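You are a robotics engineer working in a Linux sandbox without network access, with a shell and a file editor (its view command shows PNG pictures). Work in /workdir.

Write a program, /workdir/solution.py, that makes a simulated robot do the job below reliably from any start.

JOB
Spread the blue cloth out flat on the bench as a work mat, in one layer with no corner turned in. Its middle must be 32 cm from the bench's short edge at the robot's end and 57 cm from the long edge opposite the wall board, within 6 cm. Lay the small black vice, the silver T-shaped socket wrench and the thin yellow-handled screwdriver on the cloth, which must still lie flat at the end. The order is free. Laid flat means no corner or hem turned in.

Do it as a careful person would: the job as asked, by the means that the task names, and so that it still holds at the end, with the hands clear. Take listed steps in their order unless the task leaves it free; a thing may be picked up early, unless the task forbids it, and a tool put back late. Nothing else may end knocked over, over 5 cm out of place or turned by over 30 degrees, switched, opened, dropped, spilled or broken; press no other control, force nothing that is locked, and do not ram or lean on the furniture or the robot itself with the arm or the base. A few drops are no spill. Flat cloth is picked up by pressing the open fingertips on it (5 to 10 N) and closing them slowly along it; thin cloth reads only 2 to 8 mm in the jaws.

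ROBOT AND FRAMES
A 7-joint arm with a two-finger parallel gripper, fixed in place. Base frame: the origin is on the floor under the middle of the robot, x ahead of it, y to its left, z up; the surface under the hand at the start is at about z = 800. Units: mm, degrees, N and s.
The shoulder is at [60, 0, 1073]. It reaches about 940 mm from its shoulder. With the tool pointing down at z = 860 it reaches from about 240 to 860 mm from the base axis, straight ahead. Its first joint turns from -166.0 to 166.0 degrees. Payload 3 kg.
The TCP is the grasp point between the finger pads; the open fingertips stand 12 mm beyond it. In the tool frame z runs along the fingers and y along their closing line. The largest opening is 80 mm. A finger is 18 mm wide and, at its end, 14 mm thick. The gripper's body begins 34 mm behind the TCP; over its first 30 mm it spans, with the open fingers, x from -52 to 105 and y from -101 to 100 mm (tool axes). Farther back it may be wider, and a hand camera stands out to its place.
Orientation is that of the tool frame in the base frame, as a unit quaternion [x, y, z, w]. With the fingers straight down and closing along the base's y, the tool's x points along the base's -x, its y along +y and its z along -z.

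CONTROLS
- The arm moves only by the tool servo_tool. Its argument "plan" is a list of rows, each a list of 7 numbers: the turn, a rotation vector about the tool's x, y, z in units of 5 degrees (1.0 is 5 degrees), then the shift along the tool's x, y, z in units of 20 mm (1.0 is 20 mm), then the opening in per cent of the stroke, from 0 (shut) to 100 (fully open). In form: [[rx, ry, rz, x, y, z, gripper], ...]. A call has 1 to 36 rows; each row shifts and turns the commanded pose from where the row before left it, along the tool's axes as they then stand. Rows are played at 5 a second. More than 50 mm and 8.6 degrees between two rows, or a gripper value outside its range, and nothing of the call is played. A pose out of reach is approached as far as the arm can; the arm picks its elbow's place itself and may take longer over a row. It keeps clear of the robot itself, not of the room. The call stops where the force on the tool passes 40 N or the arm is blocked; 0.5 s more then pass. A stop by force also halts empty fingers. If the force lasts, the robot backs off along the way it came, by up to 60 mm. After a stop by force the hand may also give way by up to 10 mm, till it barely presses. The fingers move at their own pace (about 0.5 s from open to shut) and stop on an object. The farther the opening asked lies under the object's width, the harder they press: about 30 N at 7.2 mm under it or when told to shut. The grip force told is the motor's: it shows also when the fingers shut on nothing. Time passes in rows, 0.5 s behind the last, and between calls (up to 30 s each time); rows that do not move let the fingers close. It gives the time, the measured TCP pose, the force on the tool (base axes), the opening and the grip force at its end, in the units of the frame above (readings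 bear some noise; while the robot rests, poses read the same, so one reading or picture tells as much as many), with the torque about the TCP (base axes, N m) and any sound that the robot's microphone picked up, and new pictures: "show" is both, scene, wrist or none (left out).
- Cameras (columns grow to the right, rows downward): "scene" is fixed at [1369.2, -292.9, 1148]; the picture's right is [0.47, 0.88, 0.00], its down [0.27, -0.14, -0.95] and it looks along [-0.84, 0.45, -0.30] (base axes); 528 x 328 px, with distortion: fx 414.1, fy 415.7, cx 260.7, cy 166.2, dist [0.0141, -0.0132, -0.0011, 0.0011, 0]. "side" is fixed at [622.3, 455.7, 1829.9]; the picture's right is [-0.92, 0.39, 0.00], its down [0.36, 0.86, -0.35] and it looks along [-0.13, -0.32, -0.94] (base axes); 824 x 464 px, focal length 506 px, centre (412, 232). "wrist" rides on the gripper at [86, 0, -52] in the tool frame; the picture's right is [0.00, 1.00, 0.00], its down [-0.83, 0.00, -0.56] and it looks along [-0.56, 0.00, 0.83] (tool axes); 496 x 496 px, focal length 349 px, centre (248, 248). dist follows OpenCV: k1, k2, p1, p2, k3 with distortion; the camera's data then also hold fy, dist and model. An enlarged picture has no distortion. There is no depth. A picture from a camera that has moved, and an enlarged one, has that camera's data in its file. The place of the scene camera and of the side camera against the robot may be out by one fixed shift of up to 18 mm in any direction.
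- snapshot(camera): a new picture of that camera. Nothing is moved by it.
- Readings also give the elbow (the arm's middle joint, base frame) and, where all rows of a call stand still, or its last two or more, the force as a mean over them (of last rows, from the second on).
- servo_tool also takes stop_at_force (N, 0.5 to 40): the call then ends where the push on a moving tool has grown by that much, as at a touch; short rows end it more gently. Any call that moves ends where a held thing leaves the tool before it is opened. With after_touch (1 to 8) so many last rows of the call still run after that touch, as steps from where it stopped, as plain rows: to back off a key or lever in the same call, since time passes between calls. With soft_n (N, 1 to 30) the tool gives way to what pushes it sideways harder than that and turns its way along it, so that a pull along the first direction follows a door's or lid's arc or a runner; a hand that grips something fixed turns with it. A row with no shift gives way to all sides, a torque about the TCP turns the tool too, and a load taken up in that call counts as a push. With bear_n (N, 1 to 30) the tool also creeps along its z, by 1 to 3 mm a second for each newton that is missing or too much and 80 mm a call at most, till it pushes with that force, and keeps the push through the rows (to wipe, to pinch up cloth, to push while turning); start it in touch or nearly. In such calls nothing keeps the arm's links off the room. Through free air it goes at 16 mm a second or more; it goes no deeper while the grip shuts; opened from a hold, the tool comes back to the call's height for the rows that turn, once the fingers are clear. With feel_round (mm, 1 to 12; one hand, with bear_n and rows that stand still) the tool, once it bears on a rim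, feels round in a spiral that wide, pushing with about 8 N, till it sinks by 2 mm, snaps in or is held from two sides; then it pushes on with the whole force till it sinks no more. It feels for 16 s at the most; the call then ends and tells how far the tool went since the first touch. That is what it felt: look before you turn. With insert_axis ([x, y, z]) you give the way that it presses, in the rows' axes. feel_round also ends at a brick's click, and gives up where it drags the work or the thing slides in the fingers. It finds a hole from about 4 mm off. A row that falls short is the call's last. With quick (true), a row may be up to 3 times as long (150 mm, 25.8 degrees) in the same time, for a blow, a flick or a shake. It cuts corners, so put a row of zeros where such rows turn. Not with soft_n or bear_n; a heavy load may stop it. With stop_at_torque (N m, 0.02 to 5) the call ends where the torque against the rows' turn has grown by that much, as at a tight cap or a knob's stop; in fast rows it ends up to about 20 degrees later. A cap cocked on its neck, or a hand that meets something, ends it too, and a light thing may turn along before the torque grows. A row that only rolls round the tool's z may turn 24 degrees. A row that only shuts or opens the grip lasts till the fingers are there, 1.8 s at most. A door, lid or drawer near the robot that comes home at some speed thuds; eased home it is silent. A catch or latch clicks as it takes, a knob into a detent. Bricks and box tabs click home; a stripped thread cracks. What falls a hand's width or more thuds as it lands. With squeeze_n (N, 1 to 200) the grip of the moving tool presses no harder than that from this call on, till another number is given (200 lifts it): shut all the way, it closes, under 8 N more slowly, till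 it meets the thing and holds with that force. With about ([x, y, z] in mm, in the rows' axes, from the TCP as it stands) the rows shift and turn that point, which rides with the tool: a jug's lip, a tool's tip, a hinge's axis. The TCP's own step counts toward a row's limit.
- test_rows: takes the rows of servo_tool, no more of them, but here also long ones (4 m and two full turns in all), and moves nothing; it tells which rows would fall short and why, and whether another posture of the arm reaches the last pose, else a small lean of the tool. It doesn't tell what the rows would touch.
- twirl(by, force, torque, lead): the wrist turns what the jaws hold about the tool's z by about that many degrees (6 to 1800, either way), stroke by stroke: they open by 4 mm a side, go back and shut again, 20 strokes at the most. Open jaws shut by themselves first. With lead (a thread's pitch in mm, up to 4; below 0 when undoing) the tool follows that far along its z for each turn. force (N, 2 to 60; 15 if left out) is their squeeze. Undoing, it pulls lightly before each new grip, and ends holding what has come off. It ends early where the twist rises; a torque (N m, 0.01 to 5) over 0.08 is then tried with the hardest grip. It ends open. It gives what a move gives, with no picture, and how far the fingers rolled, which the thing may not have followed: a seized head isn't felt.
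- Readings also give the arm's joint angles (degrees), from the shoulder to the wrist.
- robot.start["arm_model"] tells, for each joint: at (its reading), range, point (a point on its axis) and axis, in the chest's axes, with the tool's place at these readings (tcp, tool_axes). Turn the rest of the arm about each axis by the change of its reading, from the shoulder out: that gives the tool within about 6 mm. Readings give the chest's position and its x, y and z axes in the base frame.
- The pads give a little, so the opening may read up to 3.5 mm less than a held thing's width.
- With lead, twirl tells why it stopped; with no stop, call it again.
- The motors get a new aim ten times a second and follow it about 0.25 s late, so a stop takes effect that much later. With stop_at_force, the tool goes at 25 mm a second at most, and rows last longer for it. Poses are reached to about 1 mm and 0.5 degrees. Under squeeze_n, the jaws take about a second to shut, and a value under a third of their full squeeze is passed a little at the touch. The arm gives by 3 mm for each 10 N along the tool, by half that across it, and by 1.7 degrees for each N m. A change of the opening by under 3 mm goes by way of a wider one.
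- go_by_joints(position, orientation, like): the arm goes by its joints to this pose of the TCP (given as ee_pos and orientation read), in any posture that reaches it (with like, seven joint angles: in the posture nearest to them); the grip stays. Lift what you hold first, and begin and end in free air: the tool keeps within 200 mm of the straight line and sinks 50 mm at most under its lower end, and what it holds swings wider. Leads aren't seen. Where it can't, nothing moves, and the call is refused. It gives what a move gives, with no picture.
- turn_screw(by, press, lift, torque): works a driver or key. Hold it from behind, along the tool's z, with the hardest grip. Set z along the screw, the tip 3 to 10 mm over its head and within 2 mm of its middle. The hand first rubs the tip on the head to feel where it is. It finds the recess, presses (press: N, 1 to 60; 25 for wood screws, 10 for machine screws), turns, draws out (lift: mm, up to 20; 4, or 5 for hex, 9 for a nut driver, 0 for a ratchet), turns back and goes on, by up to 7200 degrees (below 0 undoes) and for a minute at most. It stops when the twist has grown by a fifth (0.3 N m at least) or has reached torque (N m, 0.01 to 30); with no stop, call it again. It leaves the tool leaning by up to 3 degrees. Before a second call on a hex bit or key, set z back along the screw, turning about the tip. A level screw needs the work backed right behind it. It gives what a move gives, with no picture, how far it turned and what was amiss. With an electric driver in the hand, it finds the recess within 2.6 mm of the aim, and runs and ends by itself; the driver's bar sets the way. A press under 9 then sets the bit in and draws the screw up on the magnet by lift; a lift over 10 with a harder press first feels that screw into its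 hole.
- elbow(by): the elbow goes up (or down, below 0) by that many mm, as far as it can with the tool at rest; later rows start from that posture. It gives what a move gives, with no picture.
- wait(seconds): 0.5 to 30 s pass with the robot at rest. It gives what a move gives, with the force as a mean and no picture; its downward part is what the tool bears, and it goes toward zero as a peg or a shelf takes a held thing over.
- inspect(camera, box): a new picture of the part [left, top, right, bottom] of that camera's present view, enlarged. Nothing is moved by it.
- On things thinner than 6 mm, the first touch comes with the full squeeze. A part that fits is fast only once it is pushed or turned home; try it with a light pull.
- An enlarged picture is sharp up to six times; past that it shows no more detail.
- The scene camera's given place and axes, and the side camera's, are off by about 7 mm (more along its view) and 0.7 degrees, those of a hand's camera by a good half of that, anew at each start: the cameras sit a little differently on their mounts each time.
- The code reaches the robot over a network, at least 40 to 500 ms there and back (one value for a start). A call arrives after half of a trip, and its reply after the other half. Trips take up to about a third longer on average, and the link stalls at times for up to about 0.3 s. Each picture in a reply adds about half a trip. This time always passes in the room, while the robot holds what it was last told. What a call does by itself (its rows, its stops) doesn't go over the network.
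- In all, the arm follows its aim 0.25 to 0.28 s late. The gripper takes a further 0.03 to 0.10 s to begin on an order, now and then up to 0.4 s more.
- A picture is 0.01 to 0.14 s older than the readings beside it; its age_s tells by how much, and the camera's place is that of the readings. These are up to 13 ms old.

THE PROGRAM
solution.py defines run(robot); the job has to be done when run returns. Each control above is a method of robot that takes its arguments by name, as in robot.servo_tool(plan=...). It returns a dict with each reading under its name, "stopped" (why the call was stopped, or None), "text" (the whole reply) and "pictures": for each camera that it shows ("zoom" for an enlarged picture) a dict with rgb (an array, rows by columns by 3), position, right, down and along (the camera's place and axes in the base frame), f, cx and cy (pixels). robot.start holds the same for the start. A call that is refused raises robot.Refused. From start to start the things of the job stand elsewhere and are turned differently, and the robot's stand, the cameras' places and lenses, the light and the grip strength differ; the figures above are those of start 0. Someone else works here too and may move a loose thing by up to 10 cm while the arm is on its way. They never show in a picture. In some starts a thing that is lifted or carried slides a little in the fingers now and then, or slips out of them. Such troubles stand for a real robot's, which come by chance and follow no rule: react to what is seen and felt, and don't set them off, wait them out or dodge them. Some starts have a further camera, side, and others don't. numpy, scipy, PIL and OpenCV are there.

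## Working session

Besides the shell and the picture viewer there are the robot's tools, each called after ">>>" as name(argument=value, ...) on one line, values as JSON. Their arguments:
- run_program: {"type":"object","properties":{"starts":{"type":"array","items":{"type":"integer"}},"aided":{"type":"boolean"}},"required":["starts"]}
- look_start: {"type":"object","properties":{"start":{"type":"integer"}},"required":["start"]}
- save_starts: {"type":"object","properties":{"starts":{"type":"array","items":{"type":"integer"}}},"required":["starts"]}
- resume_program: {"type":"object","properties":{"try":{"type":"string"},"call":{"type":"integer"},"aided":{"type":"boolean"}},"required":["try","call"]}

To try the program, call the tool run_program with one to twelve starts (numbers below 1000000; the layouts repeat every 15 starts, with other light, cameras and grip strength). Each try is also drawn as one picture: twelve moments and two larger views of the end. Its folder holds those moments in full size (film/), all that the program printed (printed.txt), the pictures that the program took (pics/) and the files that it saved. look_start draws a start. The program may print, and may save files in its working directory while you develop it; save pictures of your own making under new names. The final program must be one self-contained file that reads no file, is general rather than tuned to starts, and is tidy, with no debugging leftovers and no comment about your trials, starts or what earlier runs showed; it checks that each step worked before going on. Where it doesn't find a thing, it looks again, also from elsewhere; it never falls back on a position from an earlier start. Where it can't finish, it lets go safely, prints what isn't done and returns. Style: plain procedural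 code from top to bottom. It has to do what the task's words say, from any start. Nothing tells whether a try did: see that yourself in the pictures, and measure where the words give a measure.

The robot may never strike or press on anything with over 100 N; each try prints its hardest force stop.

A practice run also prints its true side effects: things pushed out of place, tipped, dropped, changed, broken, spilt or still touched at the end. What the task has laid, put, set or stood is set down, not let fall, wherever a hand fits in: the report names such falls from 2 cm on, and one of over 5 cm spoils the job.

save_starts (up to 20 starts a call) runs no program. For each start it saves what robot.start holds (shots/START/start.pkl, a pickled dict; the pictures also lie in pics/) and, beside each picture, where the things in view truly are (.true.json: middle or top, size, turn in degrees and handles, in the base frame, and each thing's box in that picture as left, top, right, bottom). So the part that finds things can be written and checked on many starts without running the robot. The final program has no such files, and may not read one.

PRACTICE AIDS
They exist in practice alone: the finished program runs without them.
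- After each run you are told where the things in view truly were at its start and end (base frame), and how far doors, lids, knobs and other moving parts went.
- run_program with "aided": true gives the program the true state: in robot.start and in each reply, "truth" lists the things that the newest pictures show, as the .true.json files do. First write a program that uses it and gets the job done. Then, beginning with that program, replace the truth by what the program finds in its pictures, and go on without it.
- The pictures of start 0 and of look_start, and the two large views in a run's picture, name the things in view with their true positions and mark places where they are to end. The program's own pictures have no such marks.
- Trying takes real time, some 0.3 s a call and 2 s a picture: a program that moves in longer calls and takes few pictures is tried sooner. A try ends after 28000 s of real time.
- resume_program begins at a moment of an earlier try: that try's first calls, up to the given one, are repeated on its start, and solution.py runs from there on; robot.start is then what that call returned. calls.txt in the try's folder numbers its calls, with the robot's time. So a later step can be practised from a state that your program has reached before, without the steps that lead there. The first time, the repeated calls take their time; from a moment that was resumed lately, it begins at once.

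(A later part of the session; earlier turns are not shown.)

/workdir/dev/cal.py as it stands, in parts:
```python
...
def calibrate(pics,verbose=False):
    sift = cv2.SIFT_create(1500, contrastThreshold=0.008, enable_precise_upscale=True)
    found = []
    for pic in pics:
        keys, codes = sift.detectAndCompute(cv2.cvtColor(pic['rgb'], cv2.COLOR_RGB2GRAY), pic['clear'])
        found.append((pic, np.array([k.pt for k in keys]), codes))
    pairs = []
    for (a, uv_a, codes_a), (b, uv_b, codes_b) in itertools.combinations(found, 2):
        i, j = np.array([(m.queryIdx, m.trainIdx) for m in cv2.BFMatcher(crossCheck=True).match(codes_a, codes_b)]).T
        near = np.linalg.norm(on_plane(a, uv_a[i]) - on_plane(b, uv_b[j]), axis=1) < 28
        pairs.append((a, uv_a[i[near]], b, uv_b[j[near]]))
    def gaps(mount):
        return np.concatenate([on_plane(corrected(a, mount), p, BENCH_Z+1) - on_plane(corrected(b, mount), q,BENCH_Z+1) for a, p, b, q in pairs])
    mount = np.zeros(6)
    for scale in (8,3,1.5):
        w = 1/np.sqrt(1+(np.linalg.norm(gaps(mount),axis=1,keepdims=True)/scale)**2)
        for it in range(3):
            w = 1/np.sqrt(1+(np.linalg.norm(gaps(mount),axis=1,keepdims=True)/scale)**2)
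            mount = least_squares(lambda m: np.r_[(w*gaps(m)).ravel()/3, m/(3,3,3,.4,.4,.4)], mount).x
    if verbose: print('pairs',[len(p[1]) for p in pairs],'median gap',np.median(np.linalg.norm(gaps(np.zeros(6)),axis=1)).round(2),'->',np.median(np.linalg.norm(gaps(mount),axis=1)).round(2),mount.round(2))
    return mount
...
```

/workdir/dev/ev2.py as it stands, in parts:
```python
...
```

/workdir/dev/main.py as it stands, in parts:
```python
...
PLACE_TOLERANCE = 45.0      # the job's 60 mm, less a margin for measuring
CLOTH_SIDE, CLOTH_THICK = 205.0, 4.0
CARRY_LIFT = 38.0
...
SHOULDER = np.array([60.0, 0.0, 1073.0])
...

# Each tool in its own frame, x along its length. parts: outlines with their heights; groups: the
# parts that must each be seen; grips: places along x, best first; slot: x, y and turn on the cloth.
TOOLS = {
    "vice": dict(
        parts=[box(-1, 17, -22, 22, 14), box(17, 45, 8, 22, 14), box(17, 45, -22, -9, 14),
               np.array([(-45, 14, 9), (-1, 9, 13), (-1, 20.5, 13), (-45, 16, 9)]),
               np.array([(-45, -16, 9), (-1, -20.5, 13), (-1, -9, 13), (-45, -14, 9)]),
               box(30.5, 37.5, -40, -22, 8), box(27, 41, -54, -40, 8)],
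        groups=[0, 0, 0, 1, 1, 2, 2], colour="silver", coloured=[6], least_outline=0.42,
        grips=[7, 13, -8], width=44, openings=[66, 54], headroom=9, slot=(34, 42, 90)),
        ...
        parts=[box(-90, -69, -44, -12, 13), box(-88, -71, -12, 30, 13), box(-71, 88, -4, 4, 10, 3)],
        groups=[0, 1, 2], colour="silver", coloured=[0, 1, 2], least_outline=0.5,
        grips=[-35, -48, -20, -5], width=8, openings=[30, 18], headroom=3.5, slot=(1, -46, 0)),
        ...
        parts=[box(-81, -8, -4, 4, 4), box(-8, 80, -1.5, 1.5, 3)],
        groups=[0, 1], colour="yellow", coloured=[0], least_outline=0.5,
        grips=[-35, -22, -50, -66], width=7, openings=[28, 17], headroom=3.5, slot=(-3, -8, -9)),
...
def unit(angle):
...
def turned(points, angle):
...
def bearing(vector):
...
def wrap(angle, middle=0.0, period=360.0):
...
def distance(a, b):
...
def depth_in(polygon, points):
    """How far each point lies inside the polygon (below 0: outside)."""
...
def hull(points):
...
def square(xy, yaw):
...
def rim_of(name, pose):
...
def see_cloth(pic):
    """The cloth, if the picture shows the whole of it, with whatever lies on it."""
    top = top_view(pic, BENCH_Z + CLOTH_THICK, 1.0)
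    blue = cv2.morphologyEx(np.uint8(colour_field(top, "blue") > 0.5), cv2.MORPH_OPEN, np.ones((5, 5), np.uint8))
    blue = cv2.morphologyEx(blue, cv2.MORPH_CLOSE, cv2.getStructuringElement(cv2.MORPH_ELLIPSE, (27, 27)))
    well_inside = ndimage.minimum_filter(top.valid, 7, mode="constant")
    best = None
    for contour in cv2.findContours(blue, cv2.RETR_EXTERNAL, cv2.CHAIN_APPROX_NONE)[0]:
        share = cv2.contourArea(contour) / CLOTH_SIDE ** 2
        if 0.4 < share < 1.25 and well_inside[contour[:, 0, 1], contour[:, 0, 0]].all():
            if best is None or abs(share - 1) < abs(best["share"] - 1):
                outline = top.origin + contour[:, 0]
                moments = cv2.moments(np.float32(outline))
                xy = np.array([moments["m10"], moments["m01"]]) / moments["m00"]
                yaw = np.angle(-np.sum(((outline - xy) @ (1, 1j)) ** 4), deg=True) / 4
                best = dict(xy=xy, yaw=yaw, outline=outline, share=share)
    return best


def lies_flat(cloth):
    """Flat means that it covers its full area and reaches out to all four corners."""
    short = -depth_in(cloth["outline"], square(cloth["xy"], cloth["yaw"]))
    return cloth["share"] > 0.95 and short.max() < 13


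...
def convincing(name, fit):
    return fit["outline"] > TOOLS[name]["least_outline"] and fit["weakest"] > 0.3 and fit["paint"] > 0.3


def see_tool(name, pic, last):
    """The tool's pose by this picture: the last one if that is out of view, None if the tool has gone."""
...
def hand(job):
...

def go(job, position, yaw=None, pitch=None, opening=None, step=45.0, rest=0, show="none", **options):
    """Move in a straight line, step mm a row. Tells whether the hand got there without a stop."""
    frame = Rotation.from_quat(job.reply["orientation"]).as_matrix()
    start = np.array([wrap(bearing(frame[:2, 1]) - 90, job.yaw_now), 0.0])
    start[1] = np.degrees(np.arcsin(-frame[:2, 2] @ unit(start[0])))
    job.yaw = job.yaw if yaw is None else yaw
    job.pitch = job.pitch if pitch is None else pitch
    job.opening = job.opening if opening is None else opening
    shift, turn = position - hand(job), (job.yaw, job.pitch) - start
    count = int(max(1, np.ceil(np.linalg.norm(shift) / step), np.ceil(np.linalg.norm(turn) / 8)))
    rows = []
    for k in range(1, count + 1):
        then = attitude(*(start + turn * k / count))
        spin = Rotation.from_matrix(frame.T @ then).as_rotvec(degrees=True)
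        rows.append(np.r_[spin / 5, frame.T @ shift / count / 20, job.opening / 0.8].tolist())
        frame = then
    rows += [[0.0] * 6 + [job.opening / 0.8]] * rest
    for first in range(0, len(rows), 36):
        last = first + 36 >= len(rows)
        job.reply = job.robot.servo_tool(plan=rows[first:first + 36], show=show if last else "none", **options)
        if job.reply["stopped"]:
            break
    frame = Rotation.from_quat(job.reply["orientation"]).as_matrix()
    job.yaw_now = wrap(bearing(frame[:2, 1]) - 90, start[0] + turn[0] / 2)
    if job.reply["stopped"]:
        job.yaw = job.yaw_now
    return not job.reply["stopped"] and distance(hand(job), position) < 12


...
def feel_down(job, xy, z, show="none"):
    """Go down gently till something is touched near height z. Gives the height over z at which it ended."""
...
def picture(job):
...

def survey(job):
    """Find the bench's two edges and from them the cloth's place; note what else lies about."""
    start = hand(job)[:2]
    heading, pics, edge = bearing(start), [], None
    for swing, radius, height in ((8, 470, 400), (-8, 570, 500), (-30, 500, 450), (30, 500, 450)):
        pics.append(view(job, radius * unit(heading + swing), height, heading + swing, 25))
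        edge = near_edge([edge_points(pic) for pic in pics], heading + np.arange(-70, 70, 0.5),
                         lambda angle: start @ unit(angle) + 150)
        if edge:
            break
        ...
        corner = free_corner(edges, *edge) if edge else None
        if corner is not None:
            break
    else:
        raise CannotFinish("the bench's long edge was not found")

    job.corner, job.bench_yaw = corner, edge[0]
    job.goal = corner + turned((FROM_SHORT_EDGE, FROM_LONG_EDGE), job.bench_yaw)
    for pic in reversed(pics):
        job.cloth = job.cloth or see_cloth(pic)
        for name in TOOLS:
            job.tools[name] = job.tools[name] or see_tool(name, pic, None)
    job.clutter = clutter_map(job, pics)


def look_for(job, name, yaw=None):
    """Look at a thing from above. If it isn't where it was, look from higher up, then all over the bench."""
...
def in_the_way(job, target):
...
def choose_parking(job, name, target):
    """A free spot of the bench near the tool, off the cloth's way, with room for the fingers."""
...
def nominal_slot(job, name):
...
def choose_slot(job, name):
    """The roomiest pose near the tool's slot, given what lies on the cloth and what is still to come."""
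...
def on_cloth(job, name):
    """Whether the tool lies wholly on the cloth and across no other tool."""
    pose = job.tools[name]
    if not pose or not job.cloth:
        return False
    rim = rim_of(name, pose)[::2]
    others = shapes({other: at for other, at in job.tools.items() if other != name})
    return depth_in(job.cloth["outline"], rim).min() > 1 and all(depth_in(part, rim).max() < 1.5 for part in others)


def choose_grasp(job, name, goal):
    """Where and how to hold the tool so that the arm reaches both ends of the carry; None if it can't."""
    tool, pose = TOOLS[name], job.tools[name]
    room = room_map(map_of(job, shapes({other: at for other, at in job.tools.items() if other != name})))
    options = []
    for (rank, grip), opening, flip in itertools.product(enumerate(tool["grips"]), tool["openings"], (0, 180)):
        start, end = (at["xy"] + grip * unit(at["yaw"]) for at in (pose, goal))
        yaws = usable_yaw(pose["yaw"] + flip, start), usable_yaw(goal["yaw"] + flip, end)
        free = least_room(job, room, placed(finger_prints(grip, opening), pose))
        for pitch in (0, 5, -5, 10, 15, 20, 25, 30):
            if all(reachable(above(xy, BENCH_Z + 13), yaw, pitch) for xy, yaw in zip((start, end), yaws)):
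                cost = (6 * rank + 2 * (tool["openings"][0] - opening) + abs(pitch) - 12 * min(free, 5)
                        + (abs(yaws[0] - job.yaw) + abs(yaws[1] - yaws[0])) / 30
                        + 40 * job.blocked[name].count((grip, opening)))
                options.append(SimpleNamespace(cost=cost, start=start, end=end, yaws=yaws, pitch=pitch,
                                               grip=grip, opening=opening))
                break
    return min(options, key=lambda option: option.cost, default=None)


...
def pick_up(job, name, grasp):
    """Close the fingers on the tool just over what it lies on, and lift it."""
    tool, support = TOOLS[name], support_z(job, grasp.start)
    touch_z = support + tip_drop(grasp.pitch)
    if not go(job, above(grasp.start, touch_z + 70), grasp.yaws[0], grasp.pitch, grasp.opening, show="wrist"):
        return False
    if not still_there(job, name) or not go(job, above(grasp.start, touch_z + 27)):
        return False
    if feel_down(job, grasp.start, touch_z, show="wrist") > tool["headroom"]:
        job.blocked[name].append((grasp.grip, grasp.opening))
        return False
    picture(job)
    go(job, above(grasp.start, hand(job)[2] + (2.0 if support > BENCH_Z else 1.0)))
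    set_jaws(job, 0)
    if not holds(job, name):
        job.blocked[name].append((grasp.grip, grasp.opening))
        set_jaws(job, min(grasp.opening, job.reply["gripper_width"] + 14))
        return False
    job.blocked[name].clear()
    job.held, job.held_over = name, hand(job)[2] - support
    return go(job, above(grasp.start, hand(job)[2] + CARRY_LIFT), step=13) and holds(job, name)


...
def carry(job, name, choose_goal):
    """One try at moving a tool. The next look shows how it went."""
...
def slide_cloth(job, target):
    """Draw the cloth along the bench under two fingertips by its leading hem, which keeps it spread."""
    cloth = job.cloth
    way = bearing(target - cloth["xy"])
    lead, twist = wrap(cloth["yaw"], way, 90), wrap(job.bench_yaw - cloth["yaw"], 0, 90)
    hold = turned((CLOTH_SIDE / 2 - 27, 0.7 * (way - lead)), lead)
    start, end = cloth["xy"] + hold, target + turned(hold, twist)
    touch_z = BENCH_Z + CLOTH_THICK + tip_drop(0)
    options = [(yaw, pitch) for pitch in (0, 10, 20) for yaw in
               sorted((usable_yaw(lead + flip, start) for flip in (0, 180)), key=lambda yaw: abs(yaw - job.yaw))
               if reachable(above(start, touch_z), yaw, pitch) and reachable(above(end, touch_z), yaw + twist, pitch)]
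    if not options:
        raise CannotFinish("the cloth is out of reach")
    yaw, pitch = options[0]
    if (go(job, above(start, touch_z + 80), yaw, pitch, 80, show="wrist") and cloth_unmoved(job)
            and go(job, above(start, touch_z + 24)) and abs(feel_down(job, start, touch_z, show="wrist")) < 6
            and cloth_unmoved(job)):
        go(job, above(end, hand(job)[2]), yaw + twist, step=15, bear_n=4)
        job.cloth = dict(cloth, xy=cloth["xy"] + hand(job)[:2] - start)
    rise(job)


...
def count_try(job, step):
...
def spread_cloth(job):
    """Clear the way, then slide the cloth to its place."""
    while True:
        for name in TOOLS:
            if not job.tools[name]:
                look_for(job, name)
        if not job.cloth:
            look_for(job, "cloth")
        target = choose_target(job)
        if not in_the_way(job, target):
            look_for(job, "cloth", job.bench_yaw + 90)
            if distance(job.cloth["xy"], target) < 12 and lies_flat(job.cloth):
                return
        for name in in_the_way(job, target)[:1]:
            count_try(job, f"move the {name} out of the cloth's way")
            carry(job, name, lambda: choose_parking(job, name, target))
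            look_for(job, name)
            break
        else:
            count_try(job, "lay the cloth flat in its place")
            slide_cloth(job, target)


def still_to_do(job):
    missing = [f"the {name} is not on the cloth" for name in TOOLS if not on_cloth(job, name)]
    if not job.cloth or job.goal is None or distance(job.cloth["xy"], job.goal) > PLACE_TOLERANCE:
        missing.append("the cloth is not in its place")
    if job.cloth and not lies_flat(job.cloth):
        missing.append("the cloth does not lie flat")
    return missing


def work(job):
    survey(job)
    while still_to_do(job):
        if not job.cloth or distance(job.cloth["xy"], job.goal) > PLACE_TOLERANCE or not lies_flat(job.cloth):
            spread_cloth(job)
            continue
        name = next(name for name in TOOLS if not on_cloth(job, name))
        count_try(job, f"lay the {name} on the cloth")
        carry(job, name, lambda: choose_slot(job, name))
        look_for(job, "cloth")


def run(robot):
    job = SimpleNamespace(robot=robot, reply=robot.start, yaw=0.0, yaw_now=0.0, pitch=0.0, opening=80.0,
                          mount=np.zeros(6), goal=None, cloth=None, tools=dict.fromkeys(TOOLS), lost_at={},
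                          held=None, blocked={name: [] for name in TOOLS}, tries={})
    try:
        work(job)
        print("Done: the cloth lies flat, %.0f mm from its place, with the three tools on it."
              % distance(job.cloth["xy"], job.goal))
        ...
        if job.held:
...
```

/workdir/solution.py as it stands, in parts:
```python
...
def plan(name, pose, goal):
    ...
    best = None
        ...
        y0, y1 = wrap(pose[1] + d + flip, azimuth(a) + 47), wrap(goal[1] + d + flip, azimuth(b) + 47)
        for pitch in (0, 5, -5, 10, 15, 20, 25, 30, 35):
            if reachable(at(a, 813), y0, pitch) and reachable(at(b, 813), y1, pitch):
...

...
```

```bash
cd /workdir/dev && cp main.py main_v0.py && python - <<'EOF'
s=open('main.py').read()
def rep(a,b,n=1):
    global s
    assert s.count(a)==n,(a,s.count(a))
    s=s.replace(a,b)
rep('''# Each tool in its own frame, x along its length. parts: outlines with their heights; groups: the
# parts that must each be seen; grips: places along x, best first; slot: x, y and turn on the cloth.''',
'''# Each tool in its own frame, x along its length. parts: outlines with their heights; groups: the
# parts that must each be seen; least: the match asked of outline, colour and weakest group;
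# grips: places along x, best first; headroom: how far over the bench the fingertips still hold it;
# slot: its x, y and turn on the cloth.''')
rep('least_outline=0.42','least=(0.42, 0.4, 0.28)')
rep('coloured=[0, 1, 2], least_outline=0.5','coloured=[0, 1, 2], least=(0.66, 0.68, 0.33)')
rep('coloured=[0], least_outline=0.5','coloured=[0], least=(0.64, 0.6, 0.5)')
rep('''    return fit["outline"] > TOOLS[name]["least_outline"] and fit["weakest"] > 0.3 and fit["paint"] > 0.3''',
'''    return np.greater((fit["outline"], fit["paint"], fit["weakest"]), TOOLS[name]["least"]).all()''')
# cloth outline as hull
rep('''        share = cv2.contourArea(contour) / CLOTH_SIDE ** 2
        if 0.4 < share < 1.25 and well_inside[contour[:, 0, 1], contour[:, 0, 0]].all():
            if best is None or abs(share - 1) < abs(best["share"] - 1):
                outline = top.origin + contour[:, 0]
                moments = cv2.moments(np.float32(outline))
                xy = np.array([moments["m10"], moments["m01"]]) / moments["m00"]
                yaw = np.angle(-np.sum(((outline - xy) @ (1, 1j)) ** 4), deg=True) / 4
                best = dict(xy=xy, yaw=yaw, outline=outline, share=share)
    return best
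''','''        outline = hull(top.origin + contour[:, 0])
        area = cv2.moments(np.float32(outline))
        if 0.4 < area["m00"] / CLOTH_SIDE ** 2 < 1.3 and well_inside[contour[:, 0, 1], contour[:, 0, 0]].all():
            sides = (np.roll(outline, -1, 0) - outline) @ (1, 1j)
            found.append(dict(xy=np.array([area["m10"], area["m01"]]) / area["m00"], outline=outline,
                              yaw=np.angle(np.sum(sides ** 4 / abs(sides) ** 3), deg=True) / 4,
                              share=area["m00"] / CLOTH_SIDE ** 2))
    return min(found, key=lambda cloth: abs(cloth["share"] - 1), default=None)
''')
rep('''    best = None
    for contour in cv2.findContours''','''    found = []
    for contour in cv2.findContours''')
# stateless yaw
rep('''def go(job, position''','''def hand_angles(job):
    """The hand's yaw and pitch as measured; the last joint tells which full turn the yaw is in."""
    frame = Rotation.from_quat(job.reply["orientation"]).as_matrix()
    yaw = wrap(bearing(frame[:2, 1]) - 90, bearing(hand(job) - SHOULDER) - job.reply["joint angles"][6])
    return np.array([yaw, np.degrees(np.arcsin(-frame[:2, 2] @ unit(yaw)))])


def go(job, position''')
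rep('''    frame = Rotation.from_quat(job.reply["orientation"]).as_matrix()
    start = np.array([wrap(bearing(frame[:2, 1]) - 90, job.yaw_now), 0.0])
    start[1] = np.degrees(np.arcsin(-frame[:2, 2] @ unit(start[0])))
''','''    frame, start = Rotation.from_quat(job.reply["orientation"]).as_matrix(), hand_angles(job)
''')
rep('''    frame = Rotation.from_quat(job.reply["orientation"]).as_matrix()
    job.yaw_now = wrap(bearing(frame[:2, 1]) - 90, start[0] + turn[0] / 2)
    if job.reply["stopped"]:
        job.yaw = job.yaw_now
''','''    if np.linalg.norm(hand_angles(job) - (job.yaw, job.pitch)) > 3:
        job.yaw, job.pitch = hand_angles(job)
''')
rep('yaw=0.0, yaw_now=0.0, pitch=0.0','yaw=0.0, pitch=0.0')
rep('''    survey(job)
    while still_to_do''','''    job.yaw, job.pitch = hand_angles(job)
    survey(job)
    while still_to_do''')
# survey: best match over all pictures
rep('''    for pic in reversed(pics):
        job.cloth = job.cloth or see_cloth(pic)
        for name in TOOLS:
            job.tools[name] = job.tools[name] or see_tool(name, pic, None)
''','''    job.cloth = next(filter(None, map(see_cloth, reversed(pics))), None)
    for name in TOOLS:
        job.tools[name] = max(filter(None, (see_tool(name, pic, None) for pic in pics[-4:])), key=quality, default=None)
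''')
rep('''    if feel_down(job, grasp.start, touch_z, show="wrist") > tool["headroom"]:''','''    if feel_down(job, grasp.start, touch_z) > tool["headroom"]:''')
rep('''        return False
    picture(job)
''','''        return False
''')
rep('''        for name in in_the_way(job, target)[:1]:
            count_try(job, f"move the {name} out of the cloth's way")
            carry(job, name, lambda: choose_parking(job, name, target))
            look_for(job, name)
            break
        else:
''','''        if in_the_way(job, target):
            name = in_the_way(job, target)[0]
            count_try(job, f"move the {name} out of the cloth's way")
            carry(job, name, lambda: choose_parking(job, name, target))
            look_for(job, name)
        else:
''')
rep('''def still_to_do(job):''','''def next_tool(job):
    """A tool that isn't on the cloth yet, the one last handled first, or else the one that takes up its room."""
    def off_slot(name):
        return np.linalg.norm(rim_of(name, job.tools[name]) - rim_of(name, nominal_slot(job, name)), axis=1).mean()

    laid = [name for name in TOOLS if on_cloth(job, name)]
    name = next(name for name in [job.last_handled, *TOOLS] if name and name not in laid)
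    return max(laid, key=off_slot) if laid and choose_slot(job, name)["free"] < 1 else name


def still_to_do(job):''')
rep('''        name = next(name for name in TOOLS if not on_cloth(job, name))
''','''        name = job.last_handled = next_tool(job)
''')
rep('held=None, blocked','held=None, last_handled=None, blocked')
rep('for pitch in (0, 5, -5, 10, 15, 20, 25, 30):','for pitch in (0, 5, -5, 10, 15, 20, 25, 30, 35):')
open('main.py','w').write(s)
EOF
cat > wrap.py <<'EOF'


# ================================================================ DEV WRAPPER
import pickle as _pickle, time as _time, functools as _ft
_N = {'vice': 'stump vice', 'wrench': 'combination wrench', 'screwdriver': 'tuning screwdriver', 'cloth': 'microfibre cloth'}
_D = dict(all={}, data=[], r=None, depth=0, job=None, log=open('log.txt', 'w'))
def _p(*a):
    print('%6.1f' % _D['r']['time_s'], '  ' * _D['depth'], *a, file=_D['log'], flush=True)
def _tp(name):
    t = _D['all'].get(_N[name])
    if not t: return None
    xy = np.array(t['centre'][:2]); y = t.get('yaw', 0)
    if name == 'vice': return xy, y + 90
    if name == 'wrench': return xy + turned((0, 6.5), y), y
    return xy, y
class _Robot:
    def __init__(s, robot): s.r = robot; s.Refused = robot.Refused; s.start = robot.start; s.note(robot.start, 'start', {})
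    def note(s, r, name, kw):
        _D['r'] = r if 'time_s' in r else _D['r']
        if 'ee_pos' in r:
            _p('.', name, len(kw.get('plan', [])), {k: v for k, v in kw.items() if k not in ('plan', 'show')} or '', r['ee_pos'], 'F', r['wrist_force'], 'w', r['gripper_width'], 'J', [round(j) for j in r['joint angles']], (r.get('stopped') or '')[:70], [l for l in r['text'].split('\n') if 'sound' in l or 'heard' in l or 'short' in l] or '')
        for t in r.get('truth') or []:
            o = _D['all'].get(t['name'])
            if o and 'centre' in t and 'moves' not in t and (distance(o['centre'], t['centre']) > 4 or abs(wrap(o.get('yaw', 0) - t.get('yaw', 0))) > 4):
                _p('   CHANGED', t['name'], o['centre'], o.get('yaw'), '->', t['centre'], t.get('yaw'), t.get('tilt'))
            _D['all'][t['name']] = t
        if 'wrist' in (r.get('pictures') or {}):
            _D['data'].append(dict(tag=name, pic=r['pictures']['wrist'], truth=dict(_D['all']), width=_D['r']['gripper_width'], time=_D['r']['time_s']))
            _p('   pic', len(_D['data']) - 1)
    def __getattr__(s, name):
        def call(**kw):
            r = getattr(s.r, name)(**kw); s.note(r, name, kw); return r
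        return call
def _short(v):
    if isinstance(v, SimpleNamespace): return '' if hasattr(v, 'robot') else _short(vars(v))
    if isinstance(v, dict): return '' if 'rgb' in v else '{' + ' '.join(f'{k}={_short(x)}' for k, x in v.items() if k != 'outline' or np.isscalar(x)) + '}'
    if isinstance(v, (np.ndarray, tuple, list)): return '(' + ','.join(_short(x) for x in v) + ')'
    if isinstance(v, (float, np.floating)): return '%.2f' % v if abs(v) < 3 else '%.1f' % v
    return '' if callable(v) else str(v)
def _trace(f, after=None):
    @_ft.wraps(f)
    def g(*a, **k):
        if a and hasattr(a[0], 'robot'): _D['job'] = a[0]
        _p('>', f.__name__, *[_short(x) for x in a]); _D['depth'] += 1
        try: out = f(*a, **k)
        finally: _D['depth'] -= 1
        if out is not None and _short(out): _p('<', f.__name__, _short(out))
        if after: after(*a)
        return out
    return g
def _state(job, *a):
    for name, pose in [('cloth', job.cloth), *job.tools.items()]:
        t = _tp(name)
        _p('   =', name, _short(pose), ('ERR %.0f/%.0f' % (distance(pose['xy'], t[0]), 0 if name == 'cloth' else abs(wrap(pose['yaw'] - t[1])))) if pose and t else '',
           ('flat' if lies_flat(pose) else 'NOTFLAT', (-depth_in(pose["outline"], square(pose["xy"], pose["yaw"]))).round()) if pose and name == 'cloth' else '')
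def _surveyed(job):
    _p('goal', job.goal, job.bench_yaw, 'mount', job.mount.round(1), _D['all'].get('bench left side')); _state(job)
    cv2.imwrite('clutter.png', np.uint8(job.clutter[::-1]) * 255)
for _f in 'look_for choose_target choose_parking choose_slot choose_grasp still_there pick_up put_down carry cloth_unmoved slide_cloth feel_down next_tool count_try'.split():
    globals()[_f] = _trace(globals()[_f])
take_in = _trace(take_in, _state); survey = _trace(survey, _surveyed)
_run = run
def run(robot):
    try: _run(_Robot(robot))
    finally:
        _pickle.dump(_D['data'], open('views.pkl', 'wb'))
        print('tries', _D['job'].tries, 't', _D['r']['time_s'])
EOF
cat > build.sh <<'EOF'
#!/bin/bash
cd /workdir
if [ "$1" = clean ]; then cp dev/main.py solution.py; else cat dev/main.py dev/wrap.py > solution.py; fi
python -c "import ast;ast.parse(open('solution.py').read())"
EOF
chmod +x build.sh; ./build.sh; python ev2.py 005_start3 005_start6
```

```text
005_start3 [ 45.1 370.5] [ 45.  371.7] goal err [1.6 1.9] 1.7
    first [-1.6  3.3] -1.8 1.067 [ 4.  2. -3.  1.]
    survey [-0.6  3.4] -1.8 1.06 [ 4.  2. -2.  2.]
    pre cloth [-2.2  0.1] -1.7 1.059 [ 4.  2. -2.  2.]
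    after cloth [-1.5 -0.3] -1.5 1.059 [ 4.  2. -1.  2.]
    end [-0.1 -0.6] -1.4 1.053 [ 4.  2. -1.  3.]
005_start6 [ 45.  368.2] [ 45.  370.7] goal err [0.6 2.1] 1.2
    survey [0.4 0.6] -1.9 1.067 [ 3.  2. -2.  1.]
    pre cloth [-0.4  0.4] -1.9 1.066 [ 3.  2. -2.  1.]
    after cloth [-0.8 -0.6] -1.8 1.059 [ 4.  2. -1.  1.]
    lost vice [-0.5 -0.2] -1.7 1.06 [ 4.  2. -1.  2.]
    end [ 0.1 -0.7] -1.7 1.058 [ 4.  1. -2.  2.]
```

```bash
cd /workdir/dev && sed -i 's/CLOTH_SIDE, CLOTH_THICK = 205.0, 4.0/CLOTH_SIDE, CLOTH_THICK = 210.0, 4.0/; s/return cloth\["share"\] > 0.95 and short.max() < 13/return cloth["share"] > 0.94 and short.max() < 14/; s/CLOTH_SIDE \/ 2 - 27/CLOTH_SIDE \/ 2 - 29/' main.py && ./build.sh
```

```text
(no output)
```

>>> run_program(starts=[1,4], aided=true)

```text
start 1: the program ran to its end; ended at 172 s after 62 calls; force stops 0; side effects: none; picture: runs/006_start1/film.png
truly, at the start (base frame, mm): microfibre cloth middle [-7.0, 597.0, 803.0]; bench left side top [417.0, 417.0, 800.0], turned 45.0 degrees; stump vice middle [494.0, 244.0, 808.0], turned 82.0 degrees; combination wrench middle [625.0, 434.0, 807.0], turned 51.0 degrees; tuning screwdriver middle [699.0, 390.0, 803.0], turned 40.0 degrees; stump vice thumb screw middle [467.0, 296.0, 808.0], turned to -0.0 degrees (shut -3600.0, open 0.0); stump vice spindle middle [464.0, 274.0, 808.0], slid to 0.0 (shut 0.0, open 12.0); packing leaflet middle [403.0, 148.0, 800.0]; thick round file middle [590.0, 216.0, 803.0], turned 48.0 degrees
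truly, at the end (base frame, mm): microfibre cloth middle [392.0, 408.0, 803.0]; bench left side top [417.0, 417.0, 800.0], turned 45.0 degrees; stump vice middle [383.0, 463.0, 812.0], turned 44.0 degrees; combination wrench middle [428.0, 366.0, 811.0], turned 45.0 degrees; tuning screwdriver middle [395.0, 393.0, 808.0], turned 33.0 degrees; stump vice spindle middle [378.0, 505.0, 812.0], slid to 0.0 (shut 0.0, open 12.0); stump vice thumb screw middle [393.0, 521.0, 812.0], turned to -0.0 degrees (shut -3600.0, open 0.0); packing leaflet middle [403.0, 148.0, 800.0]
truly, parts that move: stump vice thumb screw turns from -3600 (shut) to 0 (open) degrees: -0 at the start, -0 to -0 on the way, -0 at the end; stump vice spindle slides from 0 (shut) to 12 (open) mm: 0 at the start, 0 to 0 on the way, 0 at the end; fore nut far clip slides from 0 (shut) to 4 (open) mm: -0 at the start, -0 to -0 on the way, -0 at the end
Done: the cloth lies flat, 27 mm from its place, with the three tools on it.
tries {'lay the cloth flat in its place': 1, 'lay the vice on the cloth': 1, 'lay the wrench on the cloth': 1, 'lay the screwdriver on the cloth': 2} t 171.5

start 4: the program ran to its end; ended at 208 s after 80 calls; force stops 0; side effects: none; picture: runs/006_start4/film.png
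truly, at the start (base frame, mm): microfibre cloth middle [28.0, 632.0, 803.0]; bench left side top [453.0, 453.0, 800.0], turned 45.0 degrees; stump vice middle [488.0, 309.0, 808.0], turned 25.0 degrees; combination wrench middle [660.0, 469.0, 807.0], turned 51.0 degrees; tuning screwdriver middle [735.0, 425.0, 803.0], turned 40.0 degrees; stump vice spindle middle [496.0, 350.0, 808.0], slid to 0.0 (shut 0.0, open 12.0); stump vice thumb screw middle [516.0, 360.0, 808.0], turned to -0.0 degrees (shut -3600.0, open 0.0); packing leaflet middle [438.0, 184.0, 800.0]; thick round file middle [625.0, 252.0, 803.0], turned 48.0 degrees
truly, at the end (base frame, mm): microfibre cloth middle [427.0, 445.0, 803.0]; bench left side top [453.0, 453.0, 800.0], turned 45.0 degrees; stump vice middle [412.0, 501.0, 812.0], turned 39.0 degrees; combination wrench middle [467.0, 405.0, 811.0], turned 46.0 degrees; tuning screwdriver middle [426.0, 432.0, 808.0], turned 33.0 degrees; stump vice spindle middle [410.0, 543.0, 812.0], slid to -0.0 (shut 0.0, open 12.0); stump vice thumb screw middle [427.0, 557.0, 812.0], turned to 0.0 degrees (shut -3600.0, open 0.0); packing leaflet middle [438.0, 184.0, 800.0]; thick round file middle [625.0, 252.0, 803.0], turned 48.0 degrees
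truly, parts that move: stump vice spindle slides from 0 (shut) to 12 (open) mm: 0 at the start, 0 to 0 on the way, -0 at the end; stump vice thumb screw turns from -3600 (shut) to 0 (open) degrees: -0 at the start, -0 to -0 on the way, 0 at the end; fore nut far clip slides from 0 (shut) to 4 (open) mm: -0 at the start, -0 to -0 on the way, -0 at the end
Done: the cloth lies flat, 27 mm from its place, with the three tools on it.
tries {"move the vice out of the cloth's way": 1, 'lay the cloth flat in its place': 1, 'lay the vice on the cloth': 1, 'lay the wrench on the cloth': 1, 'lay the screwdriver on the cloth': 2} t 207.8
```

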